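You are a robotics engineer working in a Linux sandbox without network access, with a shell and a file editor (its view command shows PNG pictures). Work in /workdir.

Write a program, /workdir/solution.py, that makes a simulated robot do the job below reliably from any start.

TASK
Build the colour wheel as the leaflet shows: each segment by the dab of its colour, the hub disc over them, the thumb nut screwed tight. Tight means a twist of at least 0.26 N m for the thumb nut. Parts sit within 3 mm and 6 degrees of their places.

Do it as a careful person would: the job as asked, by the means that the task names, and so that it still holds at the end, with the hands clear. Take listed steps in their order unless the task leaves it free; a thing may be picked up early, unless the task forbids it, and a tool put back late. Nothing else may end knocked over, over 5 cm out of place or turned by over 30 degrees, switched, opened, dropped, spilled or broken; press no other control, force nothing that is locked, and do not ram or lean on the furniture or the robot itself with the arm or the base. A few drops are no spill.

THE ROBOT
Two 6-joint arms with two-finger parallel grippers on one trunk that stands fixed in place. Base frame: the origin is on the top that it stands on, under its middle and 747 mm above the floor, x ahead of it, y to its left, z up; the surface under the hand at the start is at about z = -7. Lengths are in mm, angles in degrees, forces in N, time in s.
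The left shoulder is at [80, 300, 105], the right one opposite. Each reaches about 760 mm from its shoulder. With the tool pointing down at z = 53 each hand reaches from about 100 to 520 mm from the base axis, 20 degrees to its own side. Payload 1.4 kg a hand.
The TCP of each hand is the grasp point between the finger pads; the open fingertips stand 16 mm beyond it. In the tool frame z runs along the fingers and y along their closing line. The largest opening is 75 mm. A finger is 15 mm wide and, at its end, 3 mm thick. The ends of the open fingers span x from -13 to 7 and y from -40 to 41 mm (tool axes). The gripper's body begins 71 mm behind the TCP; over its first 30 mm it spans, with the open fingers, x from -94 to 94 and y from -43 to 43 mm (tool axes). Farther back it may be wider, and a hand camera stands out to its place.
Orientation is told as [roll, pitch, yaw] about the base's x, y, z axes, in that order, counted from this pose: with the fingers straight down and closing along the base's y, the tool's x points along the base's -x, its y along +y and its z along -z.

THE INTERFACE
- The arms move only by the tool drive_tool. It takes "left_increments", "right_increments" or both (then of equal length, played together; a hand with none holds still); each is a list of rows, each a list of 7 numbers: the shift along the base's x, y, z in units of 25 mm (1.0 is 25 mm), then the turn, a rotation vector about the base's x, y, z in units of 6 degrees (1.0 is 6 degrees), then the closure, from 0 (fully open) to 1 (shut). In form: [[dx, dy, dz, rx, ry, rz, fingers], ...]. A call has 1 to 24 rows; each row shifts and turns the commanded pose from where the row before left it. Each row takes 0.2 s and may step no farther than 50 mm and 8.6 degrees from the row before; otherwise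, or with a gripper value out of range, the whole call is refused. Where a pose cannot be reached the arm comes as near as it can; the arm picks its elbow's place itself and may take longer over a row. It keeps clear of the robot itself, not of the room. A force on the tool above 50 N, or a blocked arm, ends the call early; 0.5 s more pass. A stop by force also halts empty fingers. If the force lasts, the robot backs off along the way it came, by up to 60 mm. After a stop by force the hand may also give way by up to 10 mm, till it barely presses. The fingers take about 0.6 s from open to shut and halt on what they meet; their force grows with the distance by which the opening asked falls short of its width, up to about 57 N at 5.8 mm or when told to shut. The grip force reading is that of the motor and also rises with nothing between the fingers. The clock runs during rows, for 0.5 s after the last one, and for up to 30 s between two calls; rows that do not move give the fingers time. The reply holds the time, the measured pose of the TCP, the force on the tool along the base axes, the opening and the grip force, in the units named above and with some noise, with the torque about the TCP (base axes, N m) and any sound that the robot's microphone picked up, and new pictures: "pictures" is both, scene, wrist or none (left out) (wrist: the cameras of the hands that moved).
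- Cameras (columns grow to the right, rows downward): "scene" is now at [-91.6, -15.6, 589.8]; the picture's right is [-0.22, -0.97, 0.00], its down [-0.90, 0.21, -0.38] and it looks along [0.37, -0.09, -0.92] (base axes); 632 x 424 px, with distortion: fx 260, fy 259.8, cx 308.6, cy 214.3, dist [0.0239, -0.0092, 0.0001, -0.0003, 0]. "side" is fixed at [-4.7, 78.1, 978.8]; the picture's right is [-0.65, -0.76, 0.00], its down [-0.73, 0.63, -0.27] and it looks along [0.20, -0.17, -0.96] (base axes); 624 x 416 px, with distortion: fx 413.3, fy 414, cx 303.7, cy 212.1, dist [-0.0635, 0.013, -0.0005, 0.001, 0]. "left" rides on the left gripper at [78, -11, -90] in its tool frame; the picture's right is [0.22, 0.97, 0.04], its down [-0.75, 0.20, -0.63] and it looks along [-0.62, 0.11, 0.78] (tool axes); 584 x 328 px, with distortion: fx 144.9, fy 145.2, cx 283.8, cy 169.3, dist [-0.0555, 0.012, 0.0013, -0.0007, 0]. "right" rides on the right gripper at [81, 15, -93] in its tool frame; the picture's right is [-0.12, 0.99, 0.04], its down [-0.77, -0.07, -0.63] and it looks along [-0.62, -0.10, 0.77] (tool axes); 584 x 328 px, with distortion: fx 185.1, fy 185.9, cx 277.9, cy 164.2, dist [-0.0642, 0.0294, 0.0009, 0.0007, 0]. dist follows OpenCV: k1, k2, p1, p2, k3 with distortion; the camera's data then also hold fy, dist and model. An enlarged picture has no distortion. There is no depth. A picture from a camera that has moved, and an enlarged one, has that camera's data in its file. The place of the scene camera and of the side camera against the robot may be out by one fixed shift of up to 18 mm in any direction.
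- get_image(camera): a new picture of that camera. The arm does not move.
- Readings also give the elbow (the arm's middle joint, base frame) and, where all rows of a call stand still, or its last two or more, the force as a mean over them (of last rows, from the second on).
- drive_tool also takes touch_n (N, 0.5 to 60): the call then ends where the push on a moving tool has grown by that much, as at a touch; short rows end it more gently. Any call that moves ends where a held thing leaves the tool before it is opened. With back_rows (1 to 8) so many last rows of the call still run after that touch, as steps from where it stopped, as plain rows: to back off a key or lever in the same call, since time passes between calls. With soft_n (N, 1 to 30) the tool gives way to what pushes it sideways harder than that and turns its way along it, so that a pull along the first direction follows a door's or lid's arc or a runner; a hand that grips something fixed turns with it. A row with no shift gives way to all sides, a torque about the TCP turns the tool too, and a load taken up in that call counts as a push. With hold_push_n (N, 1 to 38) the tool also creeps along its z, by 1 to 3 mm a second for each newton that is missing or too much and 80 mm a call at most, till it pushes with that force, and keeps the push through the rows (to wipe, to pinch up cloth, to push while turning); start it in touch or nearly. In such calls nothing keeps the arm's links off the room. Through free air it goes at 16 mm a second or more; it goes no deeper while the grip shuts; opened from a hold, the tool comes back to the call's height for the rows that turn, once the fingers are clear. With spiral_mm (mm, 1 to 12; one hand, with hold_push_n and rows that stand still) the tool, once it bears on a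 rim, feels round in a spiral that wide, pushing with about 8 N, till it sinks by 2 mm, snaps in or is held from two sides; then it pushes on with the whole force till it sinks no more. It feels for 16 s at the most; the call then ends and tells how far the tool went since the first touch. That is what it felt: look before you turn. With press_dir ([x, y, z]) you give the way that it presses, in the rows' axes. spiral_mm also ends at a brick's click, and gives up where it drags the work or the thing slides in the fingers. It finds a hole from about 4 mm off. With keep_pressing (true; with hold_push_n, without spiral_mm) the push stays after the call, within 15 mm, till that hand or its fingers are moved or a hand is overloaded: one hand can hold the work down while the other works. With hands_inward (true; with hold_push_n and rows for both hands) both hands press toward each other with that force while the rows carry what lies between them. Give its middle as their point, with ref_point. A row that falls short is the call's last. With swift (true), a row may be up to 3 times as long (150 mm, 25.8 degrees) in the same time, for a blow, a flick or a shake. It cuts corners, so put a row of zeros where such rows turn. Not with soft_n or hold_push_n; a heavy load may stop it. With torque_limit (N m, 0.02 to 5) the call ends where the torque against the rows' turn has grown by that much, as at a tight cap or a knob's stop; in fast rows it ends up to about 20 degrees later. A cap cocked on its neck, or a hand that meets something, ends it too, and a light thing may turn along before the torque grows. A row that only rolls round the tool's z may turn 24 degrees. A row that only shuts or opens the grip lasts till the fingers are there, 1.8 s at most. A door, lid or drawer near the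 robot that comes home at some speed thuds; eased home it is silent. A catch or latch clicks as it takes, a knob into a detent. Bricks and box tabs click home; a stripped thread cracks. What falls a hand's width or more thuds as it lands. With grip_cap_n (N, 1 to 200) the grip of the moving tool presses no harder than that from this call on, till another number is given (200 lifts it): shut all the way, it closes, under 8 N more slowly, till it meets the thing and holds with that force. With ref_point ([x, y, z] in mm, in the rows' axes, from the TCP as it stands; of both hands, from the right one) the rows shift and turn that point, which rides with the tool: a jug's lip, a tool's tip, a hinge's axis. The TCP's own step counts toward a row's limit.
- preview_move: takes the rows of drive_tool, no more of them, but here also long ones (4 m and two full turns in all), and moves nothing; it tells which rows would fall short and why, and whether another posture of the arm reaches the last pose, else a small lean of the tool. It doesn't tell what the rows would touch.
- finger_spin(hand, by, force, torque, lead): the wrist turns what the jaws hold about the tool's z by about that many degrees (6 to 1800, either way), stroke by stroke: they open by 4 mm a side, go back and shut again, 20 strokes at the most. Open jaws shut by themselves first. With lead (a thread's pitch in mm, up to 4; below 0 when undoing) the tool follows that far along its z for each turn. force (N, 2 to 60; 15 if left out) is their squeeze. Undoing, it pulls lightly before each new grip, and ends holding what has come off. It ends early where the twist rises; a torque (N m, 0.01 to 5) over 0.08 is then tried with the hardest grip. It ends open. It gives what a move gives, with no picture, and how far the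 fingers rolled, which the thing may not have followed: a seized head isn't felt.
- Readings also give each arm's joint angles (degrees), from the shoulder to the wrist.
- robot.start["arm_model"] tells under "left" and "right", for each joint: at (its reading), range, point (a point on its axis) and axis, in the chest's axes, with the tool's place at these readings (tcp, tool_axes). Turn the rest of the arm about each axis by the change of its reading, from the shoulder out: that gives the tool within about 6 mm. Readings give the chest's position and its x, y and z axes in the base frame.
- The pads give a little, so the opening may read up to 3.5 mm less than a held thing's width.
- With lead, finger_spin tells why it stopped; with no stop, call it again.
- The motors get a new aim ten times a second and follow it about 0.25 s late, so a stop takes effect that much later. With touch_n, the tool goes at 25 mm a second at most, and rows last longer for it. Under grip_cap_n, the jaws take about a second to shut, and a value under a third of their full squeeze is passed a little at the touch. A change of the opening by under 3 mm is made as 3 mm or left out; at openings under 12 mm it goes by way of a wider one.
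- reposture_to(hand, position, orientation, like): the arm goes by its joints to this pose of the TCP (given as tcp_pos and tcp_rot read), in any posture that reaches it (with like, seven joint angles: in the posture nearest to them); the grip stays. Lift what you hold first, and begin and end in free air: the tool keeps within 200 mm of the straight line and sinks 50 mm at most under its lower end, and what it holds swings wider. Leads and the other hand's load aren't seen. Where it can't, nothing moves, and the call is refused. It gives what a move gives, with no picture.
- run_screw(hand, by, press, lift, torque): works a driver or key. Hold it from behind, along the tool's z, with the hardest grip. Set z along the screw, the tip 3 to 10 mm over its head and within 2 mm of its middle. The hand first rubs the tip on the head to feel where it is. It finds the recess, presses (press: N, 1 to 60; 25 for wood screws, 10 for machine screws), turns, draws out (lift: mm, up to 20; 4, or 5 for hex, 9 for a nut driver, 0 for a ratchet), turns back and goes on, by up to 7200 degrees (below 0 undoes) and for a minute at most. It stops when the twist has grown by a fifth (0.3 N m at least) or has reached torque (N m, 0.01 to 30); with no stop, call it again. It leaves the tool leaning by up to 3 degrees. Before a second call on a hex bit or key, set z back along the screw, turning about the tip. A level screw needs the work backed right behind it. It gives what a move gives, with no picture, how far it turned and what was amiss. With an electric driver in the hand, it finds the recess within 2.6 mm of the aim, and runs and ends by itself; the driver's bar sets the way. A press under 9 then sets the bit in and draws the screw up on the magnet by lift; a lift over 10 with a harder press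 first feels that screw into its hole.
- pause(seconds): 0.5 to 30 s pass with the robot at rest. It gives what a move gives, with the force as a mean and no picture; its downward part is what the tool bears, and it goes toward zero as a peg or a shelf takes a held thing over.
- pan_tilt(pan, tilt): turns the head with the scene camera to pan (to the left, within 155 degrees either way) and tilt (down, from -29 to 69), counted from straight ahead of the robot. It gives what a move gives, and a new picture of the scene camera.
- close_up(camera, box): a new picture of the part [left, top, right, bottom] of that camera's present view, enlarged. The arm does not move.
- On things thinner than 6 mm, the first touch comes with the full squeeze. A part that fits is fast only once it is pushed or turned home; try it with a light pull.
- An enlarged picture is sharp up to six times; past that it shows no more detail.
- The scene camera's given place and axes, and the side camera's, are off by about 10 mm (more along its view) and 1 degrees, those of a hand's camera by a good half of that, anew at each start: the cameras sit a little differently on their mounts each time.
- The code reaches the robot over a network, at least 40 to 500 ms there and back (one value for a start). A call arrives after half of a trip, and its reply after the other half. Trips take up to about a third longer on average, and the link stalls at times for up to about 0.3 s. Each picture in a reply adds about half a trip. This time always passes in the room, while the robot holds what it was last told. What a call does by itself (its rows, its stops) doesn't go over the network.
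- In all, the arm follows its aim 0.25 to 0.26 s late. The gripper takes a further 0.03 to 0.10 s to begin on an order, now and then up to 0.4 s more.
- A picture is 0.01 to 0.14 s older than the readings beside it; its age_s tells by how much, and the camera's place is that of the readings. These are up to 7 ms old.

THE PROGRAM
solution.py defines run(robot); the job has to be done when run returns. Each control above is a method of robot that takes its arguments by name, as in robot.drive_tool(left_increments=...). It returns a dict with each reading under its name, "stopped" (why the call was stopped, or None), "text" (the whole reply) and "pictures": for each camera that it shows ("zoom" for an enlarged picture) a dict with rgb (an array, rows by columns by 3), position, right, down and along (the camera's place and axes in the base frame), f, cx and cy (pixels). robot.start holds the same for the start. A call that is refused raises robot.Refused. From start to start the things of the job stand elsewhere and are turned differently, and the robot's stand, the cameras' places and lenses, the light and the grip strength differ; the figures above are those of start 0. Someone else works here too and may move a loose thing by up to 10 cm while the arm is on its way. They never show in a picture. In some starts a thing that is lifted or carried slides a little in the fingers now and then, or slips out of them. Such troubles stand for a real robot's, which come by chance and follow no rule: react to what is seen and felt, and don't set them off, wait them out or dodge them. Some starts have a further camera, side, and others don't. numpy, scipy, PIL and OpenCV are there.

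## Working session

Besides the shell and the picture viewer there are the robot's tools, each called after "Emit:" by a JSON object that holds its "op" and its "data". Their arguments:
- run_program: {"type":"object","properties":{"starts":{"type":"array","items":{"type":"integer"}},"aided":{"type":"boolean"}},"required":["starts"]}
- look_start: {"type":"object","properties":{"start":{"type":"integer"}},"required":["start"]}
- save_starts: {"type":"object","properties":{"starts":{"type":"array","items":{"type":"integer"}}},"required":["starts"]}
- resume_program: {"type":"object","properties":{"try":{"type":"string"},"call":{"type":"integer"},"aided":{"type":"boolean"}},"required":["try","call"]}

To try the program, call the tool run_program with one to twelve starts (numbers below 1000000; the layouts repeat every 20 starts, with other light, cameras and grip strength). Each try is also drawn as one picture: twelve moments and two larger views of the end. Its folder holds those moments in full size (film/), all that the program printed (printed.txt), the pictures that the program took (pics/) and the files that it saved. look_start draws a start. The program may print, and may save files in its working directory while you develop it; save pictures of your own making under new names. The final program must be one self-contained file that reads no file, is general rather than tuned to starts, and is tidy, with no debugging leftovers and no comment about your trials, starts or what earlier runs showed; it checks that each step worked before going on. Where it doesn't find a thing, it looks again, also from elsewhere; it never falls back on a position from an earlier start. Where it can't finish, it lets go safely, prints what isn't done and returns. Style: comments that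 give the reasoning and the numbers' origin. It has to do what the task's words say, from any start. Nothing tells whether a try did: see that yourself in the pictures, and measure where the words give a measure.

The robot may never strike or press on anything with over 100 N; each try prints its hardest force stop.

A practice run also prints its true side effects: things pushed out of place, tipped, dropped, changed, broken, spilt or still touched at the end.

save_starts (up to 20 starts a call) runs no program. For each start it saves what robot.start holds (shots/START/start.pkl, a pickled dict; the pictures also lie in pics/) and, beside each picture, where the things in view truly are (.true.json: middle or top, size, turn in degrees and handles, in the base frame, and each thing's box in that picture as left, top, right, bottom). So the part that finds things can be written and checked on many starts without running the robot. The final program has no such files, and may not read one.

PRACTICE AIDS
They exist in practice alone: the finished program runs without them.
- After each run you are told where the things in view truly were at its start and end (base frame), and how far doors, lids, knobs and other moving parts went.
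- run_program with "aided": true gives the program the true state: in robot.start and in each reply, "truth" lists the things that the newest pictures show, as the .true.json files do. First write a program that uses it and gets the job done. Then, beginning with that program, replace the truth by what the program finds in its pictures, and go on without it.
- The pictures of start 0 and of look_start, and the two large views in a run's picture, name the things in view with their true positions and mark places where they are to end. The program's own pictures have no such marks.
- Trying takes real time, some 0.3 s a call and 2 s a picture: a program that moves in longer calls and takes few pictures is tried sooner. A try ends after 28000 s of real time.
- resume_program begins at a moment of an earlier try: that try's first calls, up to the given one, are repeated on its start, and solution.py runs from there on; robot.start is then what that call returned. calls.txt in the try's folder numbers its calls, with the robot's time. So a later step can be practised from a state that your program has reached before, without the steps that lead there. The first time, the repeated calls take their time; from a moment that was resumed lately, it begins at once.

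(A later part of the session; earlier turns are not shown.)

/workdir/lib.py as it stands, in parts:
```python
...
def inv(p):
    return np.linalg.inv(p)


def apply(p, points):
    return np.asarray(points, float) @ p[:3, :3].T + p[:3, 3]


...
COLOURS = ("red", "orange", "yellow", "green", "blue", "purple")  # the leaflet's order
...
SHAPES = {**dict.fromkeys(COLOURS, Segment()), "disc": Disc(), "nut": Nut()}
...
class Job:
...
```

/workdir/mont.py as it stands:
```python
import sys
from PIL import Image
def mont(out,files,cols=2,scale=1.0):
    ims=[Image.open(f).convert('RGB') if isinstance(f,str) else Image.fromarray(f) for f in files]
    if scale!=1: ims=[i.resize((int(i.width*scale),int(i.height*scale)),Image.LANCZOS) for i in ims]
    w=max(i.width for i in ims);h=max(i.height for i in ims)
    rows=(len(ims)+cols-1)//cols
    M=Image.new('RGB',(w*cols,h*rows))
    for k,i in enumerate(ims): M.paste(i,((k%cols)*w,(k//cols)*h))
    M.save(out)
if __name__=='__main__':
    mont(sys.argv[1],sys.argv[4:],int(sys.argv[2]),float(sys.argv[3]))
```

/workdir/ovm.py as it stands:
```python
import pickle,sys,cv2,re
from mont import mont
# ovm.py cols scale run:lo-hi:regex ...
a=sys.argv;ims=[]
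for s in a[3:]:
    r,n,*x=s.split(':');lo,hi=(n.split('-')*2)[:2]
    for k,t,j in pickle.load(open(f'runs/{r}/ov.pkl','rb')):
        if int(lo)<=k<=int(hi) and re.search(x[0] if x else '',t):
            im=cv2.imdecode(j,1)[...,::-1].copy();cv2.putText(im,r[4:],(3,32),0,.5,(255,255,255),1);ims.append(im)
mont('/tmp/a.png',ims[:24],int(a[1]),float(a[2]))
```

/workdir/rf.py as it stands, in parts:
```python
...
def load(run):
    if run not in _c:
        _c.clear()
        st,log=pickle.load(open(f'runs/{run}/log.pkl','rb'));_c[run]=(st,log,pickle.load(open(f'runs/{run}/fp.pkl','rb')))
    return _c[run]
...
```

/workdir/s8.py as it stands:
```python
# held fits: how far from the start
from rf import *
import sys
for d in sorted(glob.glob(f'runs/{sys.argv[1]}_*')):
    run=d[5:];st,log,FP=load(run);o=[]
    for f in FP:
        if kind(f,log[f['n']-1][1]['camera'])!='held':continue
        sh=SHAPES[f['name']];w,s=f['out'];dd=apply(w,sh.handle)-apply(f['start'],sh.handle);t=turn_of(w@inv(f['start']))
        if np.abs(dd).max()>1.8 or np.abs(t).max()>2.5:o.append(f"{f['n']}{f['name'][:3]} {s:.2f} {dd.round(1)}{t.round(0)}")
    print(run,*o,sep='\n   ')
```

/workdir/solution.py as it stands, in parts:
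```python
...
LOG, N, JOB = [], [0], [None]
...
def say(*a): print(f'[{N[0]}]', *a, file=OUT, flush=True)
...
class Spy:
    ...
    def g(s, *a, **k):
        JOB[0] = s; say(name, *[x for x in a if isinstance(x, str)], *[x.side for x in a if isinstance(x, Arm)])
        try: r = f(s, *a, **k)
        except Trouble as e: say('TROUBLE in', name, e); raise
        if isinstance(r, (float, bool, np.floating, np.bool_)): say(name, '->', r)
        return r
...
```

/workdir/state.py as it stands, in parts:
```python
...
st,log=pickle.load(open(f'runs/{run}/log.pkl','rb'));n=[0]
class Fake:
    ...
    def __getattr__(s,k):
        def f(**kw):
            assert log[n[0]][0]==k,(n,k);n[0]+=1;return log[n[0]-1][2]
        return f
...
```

```bash
cd /workdir && python - <<'E'
import pickle
st,LOG=pickle.load(open('runs/019_start67/log.pkl','rb'))
last=None
for i,(k,kw,r) in enumerate(LOG):
    if i<205: continue
    t=r.get('truth')
    if not t: continue
    items = t if isinstance(t,list) else sum([v if isinstance(v,list) else [v] for v in t.values()],[])
    for x in items:
        if isinstance(x,dict) and 'nut' in str(x.get('name','')):
            s={k2:v for k2,v in x.items() if k2 not in('box','name')}
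            if s!=last: print(i+1,k,s)
            last=s
E
```

```text
206 drive_tool {'centre': [423.0, -219.0, 25.0], 'size': [28.0, 28.0, 20.0], 'yaw': 13.0, 'tilt': 0, 'foot_top_z': [15.0, 35.0]}
219 drive_tool {'centre': [423.0, -220.0, 25.0], 'size': [28.0, 28.0, 20.0], 'yaw': 13.0, 'tilt': 0, 'foot_top_z': [15.0, 35.0]}
220 drive_tool {'centre': [413.0, -219.0, 27.0], 'size': [28.0, 28.0, 20.0], 'yaw': 33.0, 'tilt': 54, 'foot_top_z': [7.0, 48.0]}
233 drive_tool {'centre': [413.0, -219.0, 27.0], 'size': [28.0, 28.0, 20.0], 'yaw': 34.0, 'tilt': 54, 'foot_top_z': [7.0, 48.0]}
234 drive_tool {'centre': [414.0, -219.0, 88.0], 'size': [28.0, 28.0, 20.0], 'yaw': 33.0, 'tilt': 54, 'foot_top_z': [67.0, 109.0]}
235 drive_tool {'centre': [284.0, 19.0, 97.0], 'size': [28.0, 28.0, 20.0], 'yaw': -148.0, 'tilt': 55, 'foot_top_z': [76.0, 118.0]}
237 drive_tool {'centre': [282.0, 23.0, 82.0], 'size': [28.0, 28.0, 20.0], 'yaw': -152.0, 'tilt': 49, 'foot_top_z': [61.0, 102.0]}
239 drive_tool {'centre': [282.0, 22.0, 79.0], 'size': [28.0, 28.0, 20.0], 'yaw': -153.0, 'tilt': 49, 'foot_top_z': [59.0, 100.0]}
240 drive_tool {'centre': [282.0, 23.0, 77.0], 'size': [28.0, 28.0, 20.0], 'yaw': -153.0, 'tilt': 49, 'foot_top_z': [57.0, 97.0]}
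241 drive_tool {'centre': [283.0, 23.0, 77.0], 'size': [28.0, 28.0, 20.0], 'yaw': -152.0, 'tilt': 48, 'foot_top_z': [56.0, 97.0]}
243 drive_tool {'centre': [283.0, 24.0, 77.0], 'size': [28.0, 28.0, 20.0], 'yaw': -152.0, 'tilt': 48, 'foot_top_z': [56.0, 97.0]}
244 drive_tool {'centre': [282.0, 21.0, 79.0], 'size': [28.0, 28.0, 20.0], 'yaw': -153.0, 'tilt': 49, 'foot_top_z': [59.0, 100.0]}
246 drive_tool {'centre': [283.0, 22.0, 81.0], 'size': [28.0, 28.0, 20.0], 'yaw': -153.0, 'tilt': 49, 'foot_top_z': [60.0, 101.0]}
248 drive_tool {'centre': [284.0, 22.0, 80.0], 'size': [28.0, 28.0, 20.0], 'yaw': -153.0, 'tilt': 49, 'foot_top_z': [60.0, 100.0]}
249 drive_tool {'centre': [283.0, 22.0, 77.0], 'size': [28.0, 28.0, 20.0], 'yaw': -153.0, 'tilt': 49, 'foot_top_z': [56.0, 97.0]}
252 drive_tool {'centre': [283.0, 21.0, 77.0], 'size': [28.0, 28.0, 20.0], 'yaw': -153.0, 'tilt': 49, 'foot_top_z': [56.0, 97.0]}
253 drive_tool {'centre': [284.0, 21.0, 77.0], 'size': [28.0, 28.0, 20.0], 'yaw': -153.0, 'tilt': 49, 'foot_top_z': [57.0, 97.0]}
254 drive_tool {'centre': [283.0, 21.0, 77.0], 'size': [28.0, 28.0, 20.0], 'yaw': -153.0, 'tilt': 48, 'foot_top_z': [56.0, 97.0]}
255 drive_tool {'centre': [283.0, 21.0, 77.0], 'size': [28.0, 28.0, 20.0], 'yaw': -152.0, 'tilt': 48, 'foot_top_z': [56.0, 97.0]}
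256 drive_tool {'centre': [284.0, 25.0, 77.0], 'size': [28.0, 28.0, 20.0], 'yaw': -151.0, 'tilt': 49, 'foot_top_z': [56.0, 97.0]}
257 drive_tool {'centre': [283.0, 20.0, 81.0], 'size': [28.0, 28.0, 20.0], 'yaw': -154.0, 'tilt': 49, 'foot_top_z': [61.0, 101.0]}
259 drive_tool {'centre': [284.0, 21.0, 80.0], 'size': [28.0, 28.0, 20.0], 'yaw': -153.0, 'tilt': 49, 'foot_top_z': [60.0, 100.0]}
261 drive_tool {'centre': [285.0, 22.0, 79.0], 'size': [28.0, 28.0, 20.0], 'yaw': -154.0, 'tilt': 49, 'foot_top_z': [59.0, 100.0]}
262 drive_tool {'centre': [284.0, 22.0, 78.0], 'size': [28.0, 28.0, 20.0], 'yaw': -154.0, 'tilt': 49, 'foot_top_z': [58.0, 98.0]}
263 drive_tool {'centre': [283.0, 22.0, 77.0], 'size': [28.0, 28.0, 20.0], 'yaw': -153.0, 'tilt': 48, 'foot_top_z': [56.0, 97.0]}
264 drive_tool {'centre': [283.0, 22.0, 77.0], 'size': [28.0, 28.0, 20.0], 'yaw': -152.0, 'tilt': 48, 'foot_top_z': [56.0, 97.0]}
265 drive_tool {'centre': [283.0, 22.0, 77.0], 'size': [28.0, 28.0, 20.0], 'yaw': -152.0, 'tilt': 49, 'foot_top_z': [56.0, 97.0]}
266 drive_tool {'centre': [284.0, 20.0, 79.0], 'size': [28.0, 28.0, 20.0], 'yaw': -154.0, 'tilt': 49, 'foot_top_z': [59.0, 99.0]}
268 drive_tool {'centre': [285.0, 22.0, 81.0], 'size': [28.0, 28.0, 20.0], 'yaw': -154.0, 'tilt': 49, 'foot_top_z': [61.0, 102.0]}
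270 drive_tool {'centre': [285.0, 22.0, 81.0], 'size': [28.0, 28.0, 20.0], 'yaw': -154.0, 'tilt': 49, 'foot_top_z': [61.0, 101.0]}
271 drive_tool {'centre': [284.0, 21.0, 77.0], 'size': [28.0, 28.0, 20.0], 'yaw': -154.0, 'tilt': 49, 'foot_top_z': [57.0, 98.0]}
272 drive_tool {'centre': [283.0, 22.0, 77.0], 'size': [28.0, 28.0, 20.0], 'yaw': -153.0, 'tilt': 48, 'foot_top_z': [56.0, 97.0]}
273 drive_tool {'centre': [283.0, 22.0, 77.0], 'size': [28.0, 28.0, 20.0], 'yaw': -152.0, 'tilt': 47, 'foot_top_z': [56.0, 97.0]}
274 drive_tool {'centre': [283.0, 22.0, 77.0], 'size': [28.0, 28.0, 20.0], 'yaw': -152.0, 'tilt': 48, 'foot_top_z': [56.0, 97.0]}
275 drive_tool {'centre': [404.0, -196.0, 99.0], 'size': [28.0, 28.0, 20.0], 'yaw': 49.0, 'tilt': 55, 'foot_top_z': [78.0, 120.0]}
276 drive_tool {'centre': [414.0, -218.0, 32.0], 'size': [28.0, 28.0, 20.0], 'yaw': 33.0, 'tilt': 54, 'foot_top_z': [12.0, 53.0]}
277 drive_tool {'centre': [413.0, -219.0, 27.0], 'size': [28.0, 28.0, 20.0], 'yaw': 33.0, 'tilt': 54, 'foot_top_z': [7.0, 48.0]}
278 drive_tool {'centre': [413.0, -219.0, 27.0], 'size': [28.0, 28.0, 20.0], 'yaw': 32.0, 'tilt': 54, 'foot_top_z': [7.0, 48.0]}
291 drive_tool {'centre': [411.0, -219.0, 28.0], 'size': [28.0, 28.0, 20.0], 'yaw': 30.0, 'tilt': 55, 'foot_top_z': [7.0, 49.0]}
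292 drive_tool {'centre': [412.0, -219.0, 86.0], 'size': [28.0, 28.0, 20.0], 'yaw': 30.0, 'tilt': 55, 'foot_top_z': [65.0, 107.0]}
293 drive_tool {'centre': [286.0, 23.0, 97.0], 'size': [28.0, 28.0, 20.0], 'yaw': 145.0, 'tilt': 56, 'foot_top_z': [76.0, 118.0]}
295 drive_tool {'centre': [286.0, 24.0, 82.0], 'size': [28.0, 28.0, 20.0], 'yaw': 147.0, 'tilt': 53, 'foot_top_z': [61.0, 103.0]}
297 drive_tool {'centre': [285.0, 22.0, 79.0], 'size': [28.0, 28.0, 20.0], 'yaw': 146.0, 'tilt': 53, 'foot_top_z': [57.0, 100.0]}
298 drive_tool {'centre': [285.0, 23.0, 79.0], 'size': [28.0, 28.0, 20.0], 'yaw': 146.0, 'tilt': 53, 'foot_top_z': [57.0, 100.0]}
299 drive_tool {'centre': [285.0, 24.0, 78.0], 'size': [28.0, 28.0, 20.0], 'yaw': 147.0, 'tilt': 52, 'foot_top_z': [57.0, 99.0]}
300 drive_tool {'centre': [285.0, 24.0, 77.0], 'size': [28.0, 28.0, 20.0], 'yaw': 147.0, 'tilt': 53, 'foot_top_z': [56.0, 99.0]}
301 drive_tool {'centre': [285.0, 23.0, 78.0], 'size': [28.0, 28.0, 20.0], 'yaw': 147.0, 'tilt': 52, 'foot_top_z': [57.0, 99.0]}
302 drive_tool {'centre': [285.0, 24.0, 79.0], 'size': [28.0, 28.0, 20.0], 'yaw': 147.0, 'tilt': 53, 'foot_top_z': [58.0, 100.0]}
303 drive_tool {'centre': [286.0, 25.0, 78.0], 'size': [28.0, 28.0, 20.0], 'yaw': 147.0, 'tilt': 53, 'foot_top_z': [57.0, 99.0]}
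304 drive_tool {'centre': [286.0, 24.0, 78.0], 'size': [28.0, 28.0, 20.0], 'yaw': 148.0, 'tilt': 53, 'foot_top_z': [57.0, 99.0]}
305 drive_tool {'centre': [287.0, 23.0, 77.0], 'size': [28.0, 28.0, 20.0], 'yaw': 147.0, 'tilt': 53, 'foot_top_z': [56.0, 98.0]}
306 drive_tool {'centre': [285.0, 24.0, 79.0], 'size': [28.0, 28.0, 20.0], 'yaw': 146.0, 'tilt': 52, 'foot_top_z': [58.0, 100.0]}
308 drive_tool {'centre': [285.0, 24.0, 80.0], 'size': [28.0, 28.0, 20.0], 'yaw': 146.0, 'tilt': 53, 'foot_top_z': [59.0, 102.0]}
310 drive_tool {'centre': [285.0, 24.0, 79.0], 'size': [28.0, 28.0, 20.0], 'yaw': 146.0, 'tilt': 53, 'foot_top_z': [58.0, 100.0]}
311 drive_tool {'centre': [285.0, 23.0, 79.0], 'size': [28.0, 28.0, 20.0], 'yaw': 146.0, 'tilt': 53, 'foot_top_z': [58.0, 100.0]}
312 drive_tool {'centre': [286.0, 24.0, 79.0], 'size': [28.0, 28.0, 20.0], 'yaw': 146.0, 'tilt': 53, 'foot_top_z': [58.0, 100.0]}
313 drive_tool {'centre': [285.0, 23.0, 78.0], 'size': [28.0, 28.0, 20.0], 'yaw': 147.0, 'tilt': 53, 'foot_top_z': [56.0, 99.0]}
316 drive_tool {'centre': [286.0, 23.0, 77.0], 'size': [28.0, 28.0, 20.0], 'yaw': 147.0, 'tilt': 53, 'foot_top_z': [56.0, 98.0]}
317 drive_tool {'centre': [286.0, 23.0, 77.0], 'size': [28.0, 28.0, 20.0], 'yaw': 148.0, 'tilt': 54, 'foot_top_z': [56.0, 98.0]}
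318 drive_tool {'centre': [289.0, 23.0, 77.0], 'size': [28.0, 28.0, 20.0], 'yaw': 148.0, 'tilt': 54, 'foot_top_z': [56.0, 98.0]}
319 drive_tool {'centre': [285.0, 22.0, 84.0], 'size': [28.0, 28.0, 20.0], 'yaw': 146.0, 'tilt': 53, 'foot_top_z': [63.0, 105.0]}
321 drive_tool {'centre': [285.0, 23.0, 82.0], 'size': [28.0, 28.0, 20.0], 'yaw': 146.0, 'tilt': 52, 'foot_top_z': [61.0, 103.0]}
323 drive_tool {'centre': [285.0, 23.0, 77.0], 'size': [28.0, 28.0, 20.0], 'yaw': 146.0, 'tilt': 53, 'foot_top_z': [56.0, 98.0]}
324 drive_tool {'centre': [286.0, 23.0, 77.0], 'size': [28.0, 28.0, 20.0], 'yaw': 146.0, 'tilt': 52, 'foot_top_z': [56.0, 98.0]}
326 drive_tool {'centre': [286.0, 23.0, 77.0], 'size': [28.0, 28.0, 20.0], 'yaw': 146.0, 'tilt': 53, 'foot_top_z': [56.0, 98.0]}
328 drive_tool {'centre': [286.0, 23.0, 77.0], 'size': [28.0, 28.0, 20.0], 'yaw': 147.0, 'tilt': 53, 'foot_top_z': [56.0, 98.0]}
329 drive_tool {'centre': [285.0, 22.0, 77.0], 'size': [28.0, 28.0, 20.0], 'yaw': 148.0, 'tilt': 54, 'foot_top_z': [55.0, 98.0]}
330 drive_tool {'centre': [287.0, 23.0, 77.0], 'size': [28.0, 28.0, 20.0], 'yaw': 148.0, 'tilt': 54, 'foot_top_z': [56.0, 98.0]}
331 drive_tool {'centre': [285.0, 23.0, 83.0], 'size': [28.0, 28.0, 20.0], 'yaw': 146.0, 'tilt': 53, 'foot_top_z': [62.0, 104.0]}
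333 drive_tool {'centre': [285.0, 23.0, 82.0], 'size': [28.0, 28.0, 20.0], 'yaw': 146.0, 'tilt': 52, 'foot_top_z': [61.0, 103.0]}
335 drive_tool {'centre': [286.0, 24.0, 82.0], 'size': [28.0, 28.0, 20.0], 'yaw': 146.0, 'tilt': 53, 'foot_top_z': [60.0, 103.0]}
336 drive_tool {'centre': [285.0, 23.0, 77.0], 'size': [28.0, 28.0, 20.0], 'yaw': 146.0, 'tilt': 52, 'foot_top_z': [56.0, 98.0]}
340 drive_tool {'centre': [286.0, 24.0, 78.0], 'size': [28.0, 28.0, 20.0], 'yaw': 147.0, 'tilt': 53, 'foot_top_z': [56.0, 99.0]}
341 drive_tool {'centre': [286.0, 23.0, 77.0], 'size': [28.0, 28.0, 20.0], 'yaw': 147.0, 'tilt': 53, 'foot_top_z': [56.0, 98.0]}
342 drive_tool {'centre': [286.0, 23.0, 77.0], 'size': [28.0, 28.0, 20.0], 'yaw': 148.0, 'tilt': 53, 'foot_top_z': [56.0, 98.0]}
343 drive_tool {'centre': [287.0, 23.0, 77.0], 'size': [28.0, 28.0, 20.0], 'yaw': 148.0, 'tilt': 53, 'foot_top_z': [56.0, 98.0]}
344 drive_tool {'centre': [411.0, -217.0, 61.0], 'size': [28.0, 28.0, 20.0], 'yaw': 27.0, 'tilt': 56, 'foot_top_z': [40.0, 82.0]}
345 drive_tool {'centre': [412.0, -217.0, 34.0], 'size': [28.0, 28.0, 20.0], 'yaw': 27.0, 'tilt': 56, 'foot_top_z': [13.0, 55.0]}
346 drive_tool {'centre': [410.0, -218.0, 28.0], 'size': [28.0, 28.0, 20.0], 'yaw': 27.0, 'tilt': 55, 'foot_top_z': [7.0, 48.0]}
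347 drive_tool {'centre': [410.0, -218.0, 27.0], 'size': [28.0, 28.0, 20.0], 'yaw': 25.0, 'tilt': 54, 'foot_top_z': [7.0, 48.0]}
360 drive_tool {'centre': [414.0, -215.0, 28.0], 'size': [28.0, 28.0, 20.0], 'yaw': 25.0, 'tilt': 52, 'foot_top_z': [7.0, 49.0]}
361 drive_tool {'centre': [414.0, -213.0, 79.0], 'size': [28.0, 28.0, 20.0], 'yaw': 25.0, 'tilt': 36, 'foot_top_z': [60.0, 99.0]}
362 drive_tool {'centre': [300.0, -4.0, 86.0], 'size': [28.0, 28.0, 20.0], 'yaw': -155.0, 'tilt': 35, 'foot_top_z': [67.0, 105.0]}
363 drive_tool {'centre': [287.0, 22.0, 87.0], 'size': [28.0, 28.0, 20.0], 'yaw': -132.0, 'tilt': 35, 'foot_top_z': [67.0, 106.0]}
365 drive_tool {'centre': [284.0, 21.0, 84.0], 'size': [28.0, 28.0, 20.0], 'yaw': -132.0, 'tilt': 31, 'foot_top_z': [65.0, 102.0]}
366 close_up {'centre': [284.0, 20.0, 84.0], 'size': [28.0, 28.0, 20.0], 'yaw': -132.0, 'tilt': 31, 'foot_top_z': [65.0, 102.0]}
367 drive_tool {'centre': [284.0, 20.0, 81.0], 'size': [28.0, 28.0, 20.0], 'yaw': -132.0, 'tilt': 31, 'foot_top_z': [62.0, 99.0]}
368 drive_tool {'centre': [285.0, 20.0, 80.0], 'size': [28.0, 28.0, 20.0], 'yaw': -132.0, 'tilt': 30, 'foot_top_z': [62.0, 99.0]}
369 drive_tool {'centre': [285.0, 21.0, 80.0], 'size': [28.0, 28.0, 20.0], 'yaw': -132.0, 'tilt': 30, 'foot_top_z': [62.0, 99.0]}
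370 drive_tool {'centre': [286.0, 20.0, 81.0], 'size': [28.0, 28.0, 20.0], 'yaw': -133.0, 'tilt': 30, 'foot_top_z': [63.0, 99.0]}
371 drive_tool {'centre': [286.0, 21.0, 82.0], 'size': [28.0, 28.0, 20.0], 'yaw': -133.0, 'tilt': 30, 'foot_top_z': [63.0, 100.0]}
372 drive_tool {'centre': [286.0, 21.0, 81.0], 'size': [28.0, 28.0, 20.0], 'yaw': -133.0, 'tilt': 30, 'foot_top_z': [63.0, 99.0]}
373 drive_tool {'centre': [290.0, 20.0, 73.0], 'size': [28.0, 28.0, 20.0], 'yaw': -133.0, 'tilt': 29, 'foot_top_z': [55.0, 91.0]}
374 drive_tool {'centre': [282.0, 19.0, 73.0], 'size': [28.0, 28.0, 20.0], 'yaw': 84.0, 'tilt': 29, 'foot_top_z': [55.0, 91.0]}
375 drive_tool {'centre': [283.0, 24.0, 73.0], 'size': [28.0, 28.0, 20.0], 'yaw': 18.0, 'tilt': 29, 'foot_top_z': [55.0, 91.0]}
376 drive_tool {'centre': [229.0, 48.0, 54.0], 'size': [28.0, 28.0, 20.0], 'yaw': 114.0, 'tilt': 180, 'foot_top_z': [44.0, 64.0]}
394 drive_tool {'centre': [230.0, 48.0, 54.0], 'size': [28.0, 28.0, 20.0], 'yaw': 113.0, 'tilt': 179, 'foot_top_z': [44.0, 64.0]}
395 drive_tool {'centre': [229.0, 46.0, 86.0], 'size': [28.0, 28.0, 20.0], 'yaw': 113.0, 'tilt': 180, 'foot_top_z': [76.0, 96.0]}
396 drive_tool {'centre': [285.0, 23.0, 97.0], 'size': [28.0, 28.0, 20.0], 'yaw': -88.0, 'tilt': 178, 'foot_top_z': [86.0, 107.0]}
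398 drive_tool {'centre': [286.0, 23.0, 86.0], 'size': [28.0, 28.0, 20.0], 'yaw': -88.0, 'tilt': 179, 'foot_top_z': [76.0, 97.0]}
400 drive_tool {'centre': [286.0, 22.0, 85.0], 'size': [28.0, 28.0, 20.0], 'yaw': -88.0, 'tilt': 179, 'foot_top_z': [75.0, 95.0]}
401 drive_tool {'centre': [286.0, 23.0, 84.0], 'size': [28.0, 28.0, 20.0], 'yaw': -88.0, 'tilt': 179, 'foot_top_z': [74.0, 94.0]}
403 drive_tool {'centre': [286.0, 23.0, 83.0], 'size': [28.0, 28.0, 20.0], 'yaw': -88.0, 'tilt': 179, 'foot_top_z': [73.0, 93.0]}
404 drive_tool {'centre': [286.0, 22.0, 83.0], 'size': [28.0, 28.0, 20.0], 'yaw': -88.0, 'tilt': 179, 'foot_top_z': [73.0, 93.0]}
405 drive_tool {'centre': [286.0, 22.0, 81.0], 'size': [28.0, 28.0, 20.0], 'yaw': -88.0, 'tilt': 179, 'foot_top_z': [71.0, 92.0]}
406 drive_tool {'centre': [287.0, 22.0, 75.0], 'size': [28.0, 28.0, 20.0], 'yaw': -88.0, 'tilt': 179, 'foot_top_z': [65.0, 85.0]}
408 drive_tool {'centre': [284.0, 20.0, 75.0], 'size': [28.0, 28.0, 20.0], 'yaw': 86.0, 'tilt': 179, 'foot_top_z': [65.0, 85.0]}
409 drive_tool {'centre': [284.0, 21.0, 75.0], 'size': [28.0, 28.0, 20.0], 'yaw': 63.0, 'tilt': 179, 'foot_top_z': [65.0, 85.0]}
410 drive_tool {'centre': [222.0, -9.0, 58.0], 'size': [28.0, 28.0, 20.0], 'yaw': 118.0, 'tilt': 88, 'foot_top_z': [40.0, 77.0]}
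411 drive_tool {'centre': [229.0, -6.0, 57.0], 'size': [28.0, 28.0, 20.0], 'yaw': 168.0, 'tilt': 54, 'foot_top_z': [36.0, 78.0]}
```

```bash
cd /workdir && rm -f /tmp/a.png; python ovm.py 4 0.6 019_start67:214-216:Nut 019_start67:227-238:Nut 019_start67:386-399:Nut 019_start67:421-423:Nut 019_start67:432-433:Nut; python s8.py 019 | tail -15
```

```text
   232nut 0.96 [-0.2 -0.  -3.2][-0.  1.  0.]
019_start65
   118gre 0.98 [ 2.2  0.2 -2.2][-0.  0. -1.]
019_start66
   96yel 1.00 [ 0.4 -0.2 -2.6][ 0. -1. -0.]
   241nut 0.99 [ 1.   0.2 -3.2][-0.  1. -0.]
019_start67
   236nut 0.74 [ 0.5  0.2 -4.3][ 0. -5. -0.]
   294nut 0.85 [ 1.5  0.2 -0.7][ 0. -4.  0.]
   364nut 0.86 [-1.7 -1.1  0.4][-0. -5. -0.]
019_start68
   92yel 0.99 [ 0.2  0.1 -2.4][-0. -1.  0.]
   167pur 0.94 [-1.3 -0.3 -2.2][ 0. -0.  0.]
019_start69
   119gre 0.98 [1.8 0.  1.1][ 0. -1. -0.]
```

View /tmp/a.png

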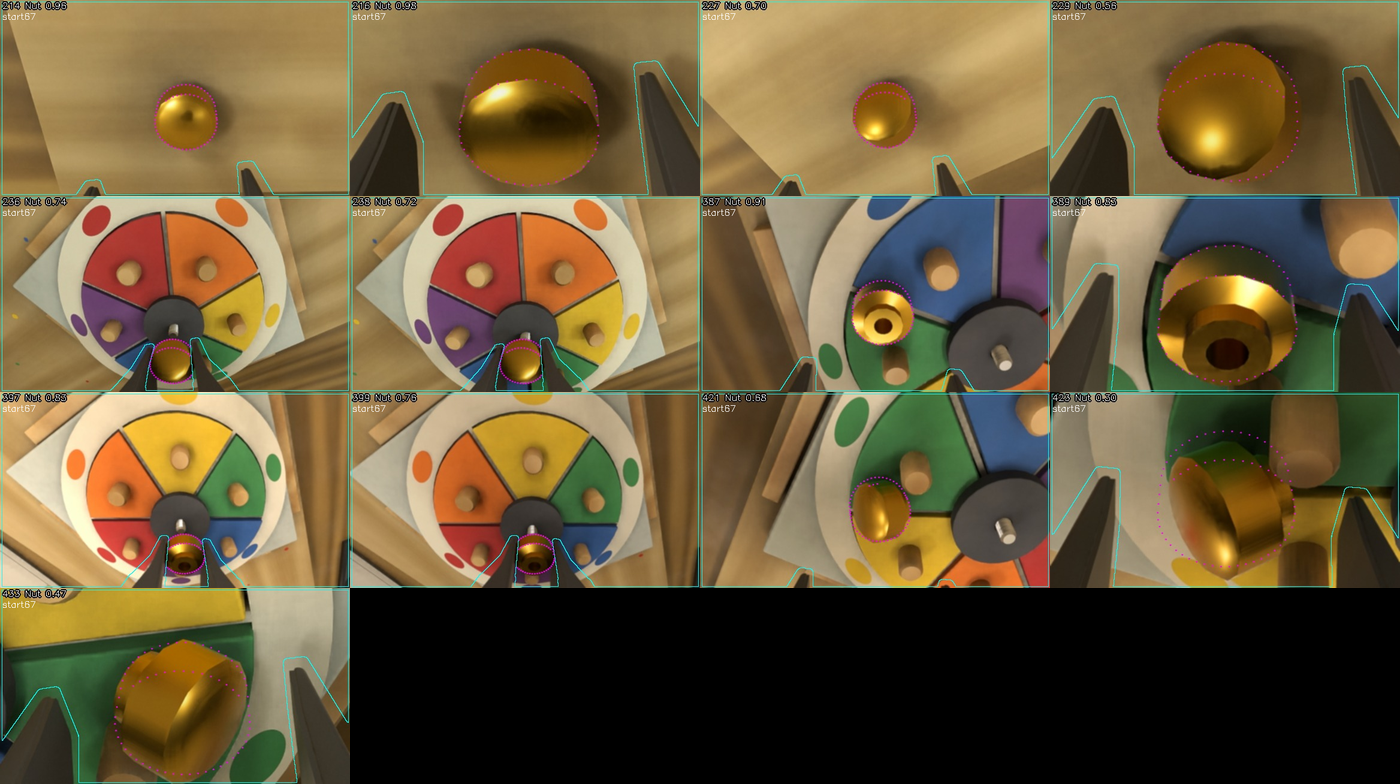

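```bash
cd /workdir && cat state.py; cat > src/z_drop.py <<'E'


# ======== development only: open the fingers at a random moment of a carry ========
DROP_PARTS, DROP_P = (*COLOURS, 'disc', 'nut'), 0.6
_D = dict(rng=None, plan={}, name=None, rows=0)
_lift = Job.lift
def lift(s, arm, name, held):
    if _D['rng'] is None:
        _D['rng'] = g = np.random.default_rng(int(abs(np.sum(s.robot.start['pictures']['scene']['rgb'][::7, ::7].astype(int)))))
        _D['plan'] = {n: int(g.integers(3, 32)) for n in DROP_PARTS if g.random() < DROP_P or n == 'nut'}
    _D.update(name=name, rows=0)
    return _lift(s, arm, name, held)
Job.lift = lift
def _drive(s, **kw):
    f = Spy.__getattr__(s, 'drive_tool')
    key = [k for k in kw if k.endswith('increments')][0]; rows = kw[key]
    name = _D['name']
    if name in _D['plan'] and JOB[0].taken_at is not None and rows[0][6] == 1:
        k = _D['plan'][name] - _D['rows']; _D['rows'] += len(rows)
        if k < len(rows):
            del _D['plan'][name]
            if k > 0: f(**{**kw, key: rows[:k]})
            c = 1 - (SHAPES[name].width + 4) / 75
            r = dict(f(**{**kw, key: [x[:6] + [c] for x in rows[k:k + 2]] + [[0] * 6 + [c]] * 2}))
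            t = [x for x in r.get('truth', []) if name in x['name'].split()]
            say('DROP', name, _D['rows'] - len(rows) + k, *[(apply(inv(JOB[0].frame), x['centre']).round().tolist(), x['tilt']) for x in t])
            r['stopped'] = 'injected drop'
            return r
    return f(**kw)
Spy.drive_tool = _drive
E
cat > build.sh <<'E'
cd /workdir; cat src/[0a-y]*.py > lib.py
cp lib.py solution.py
if [ "$1" != final ]; then for f in "$@"; do cat src/z_$f.py >> solution.py; done; fi
E
sh build.sh dev drop; python - <<'E'
import pickle
st,LOG=pickle.load(open('/workdir/runs/019_start67/log.pkl','rb'))
print(LOG[219][2]['text']); print([ (x['name'],x['size']) for x in LOG[219][2]['truth']]); print(LOG[219][1]); print(LOG[218][2]['clock'])
E
```

```text
# state.py run call method [code]: solution.py that goes on from the entry of that method after that call
import sys,pickle,base64,subprocess,zlib
run,call,meth=sys.argv[1],int(sys.argv[2]),sys.argv[3]
code=sys.argv[4] if len(sys.argv)>4 else 'getattr(job, meth)(*args)'
src=open(f'runs/{run}/solution.py').read().split('# ======== development only')[0]
G={'say':lambda *a:None};exec(src,G)
st,log=pickle.load(open(f'runs/{run}/log.pkl','rb'));n=[0]
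class Fake:
    start=st;Refused=KeyError
    def __getattr__(s,k):
        def f(**kw):
            assert log[n[0]][0]==k,(n,k);n[0]+=1;return log[n[0]-1][2]
        return f
class Got(BaseException):pass
f0=getattr(G['Job'],meth)
def hook(job,*a):
    if n[0]>=call: raise Got(job,a)
    return f0(job,*a)
setattr(G['Job'],meth,hook)
try:G['run'](Fake())
except Got as g: job,args=g.args
def plain(o): return {k:(v.samples if k=='palette' else v) for k,v in vars(o).items() if k not in('robot','arms','reply')}
import numpy as np
st2={k:v for k,v in st.items() if k!='truth'};st2['pictures']={c:{**p,'rgb':np.zeros_like(p['rgb'])} for c,p in st['pictures'].items()}
blob=base64.b64encode(zlib.compress(pickle.dumps((st2,plain(job),[plain(a) for a in job.arms],[('arm',job.arms.index(a)) if isinstance(a,G['Arm']) else a for a in args]))))
subprocess.run(['sh','build.sh','dev'])
open('solution.py','a').write(f'''
def _run(robot):
    import base64, zlib
    st, J, A, args = pickle.loads(zlib.decompress(base64.b64decode({blob!r})))
    now, robot.start = robot.start, st
    job = Job(robot); JOB[0] = job; meth = {meth!r}
    for o, d in zip([job] + job.arms, [J] + A):
        o.palette.samples = d.pop('palette'); vars(o).update(d)
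    for a in job.arms:
        if a.side + '_opening' in now: a.reply = now
    args = [job.arms[a[1]] if isinstance(a, tuple) and a[0] == 'arm' else a for a in args]
    {code}
''')
print('resume at call',n[0])
clock: 314.6
left_tcp_pos: [255.8, 331.5, 204.3]
left_tcp_rot: [-1.8, -17.8, -0.7]
left_force: [0.3, 0.0, 0.0]
left_wrist_torque: [0.01, -0.01, 0.0]
left_opening: 66.7
left_grip_force: 0.0
left_joint angles: [-11.2, -19.0, 0.0, 101.3, 80.6, 84.7, -11.4]
left_elbow: [-5.0, 287.0, 355.1]
right_tcp_pos: [423.6, -217.9, 86.2]
right_tcp_rot: [0.1, 0.0, 12.6]
right_force: [-0.2, -0.2, -0.3]
right_wrist_torque: [-0.02, 0.02, 0.02]
right_opening: 0.0
right_grip_force: 28.6
right_joint angles: [12.7, 33.2, 0.0, 70.4, 76.4, 89.9, 0.1]
right_elbow: [221.0, -263.9, 326.1]
right joints allow a turn about the tool's z of: [120.0, -120.0]
chest position: [0.2, 0.1, 105.0]
chest axes: [[1.0, 0.0, 0.0], [0.0, 1.0, 0.0], [0.0, 0.0, 1.0]]
head pan, tilt: [-0.1, 60.0]
stopped in row 7 (right hand): the held thing left the tool; the commanded pose is now the measured one
[('red segment', [76.0, 65.0, 29.0]), ('orange segment', [76.0, 65.0, 29.0]), ('yellow segment', [76.0, 65.0, 29.0]), ('green segment', [76.0, 65.0, 29.0]), ('blue segment', [76.0, 65.0, 29.0]), ('purple segment', [76.0, 65.0, 29.0]), ('hub disc', [53.0, 50.0, 9.0]), ('thumb nut', [28.0, 28.0, 20.0]), ('round wax brush', [54.0, 54.0, 159.0]), ('colour wheel work board', [646.0, 294.0, 34.0]), ('colour wheel frame', [200.0, 200.0, 50.0]), ('colour wheel leaflet', [392.0, 180.0, 248.0])]
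{'right_increments': [[0.002985348000295289, 0.00021864206615987314, 0.300167941617112, 6.098753926892777e-05, -0.0002937205580331521, -4.5858734911433254e-08, 1.0], [0.002931215506839635, 0.00020643400383733024, 0.30014681430265966, 6.095942096863886e-05, -0.00029366275389381346, -4.599993554816158e-08, 1.0], [0.004041196655375643, -0.0003990487963733358, 0.4076921195322282, 0.0071244613789074145, 0.0014151554896247138, 9.525245452723653e-05, 1.0], [0.003948904130813844, -0.00042073839442878123, 0.40764399092817455, 0.007126355651993586, 0.0014061590440025303, 9.538600284588562e-05, 1.0], [0.0038622108606364237, -0.00044106648795377623, 0.40759073774617605, 0.007127049016266827, 0.0014025101564360074, 9.551807488653934e-05, 1.0], [0.0037821110198706263, -0.00045982067402178473, 0.40753252705166515, 0.007126319149217804, 0.0014052452451674, 9.564409883384246e-05, 1.0], [0.003709691112478595, -0.0004767699986302887, 0.4074694869890868, 0.007123863414742336, 0.0014157712261261936, 9.575855286335503e-05, 1.0], [0.0, 0.0, 0.0, 1.304592306722365e-18, -6.8936365344448965e-18, 2.0388230825261524e-16, 1.0]]}
312.0
```

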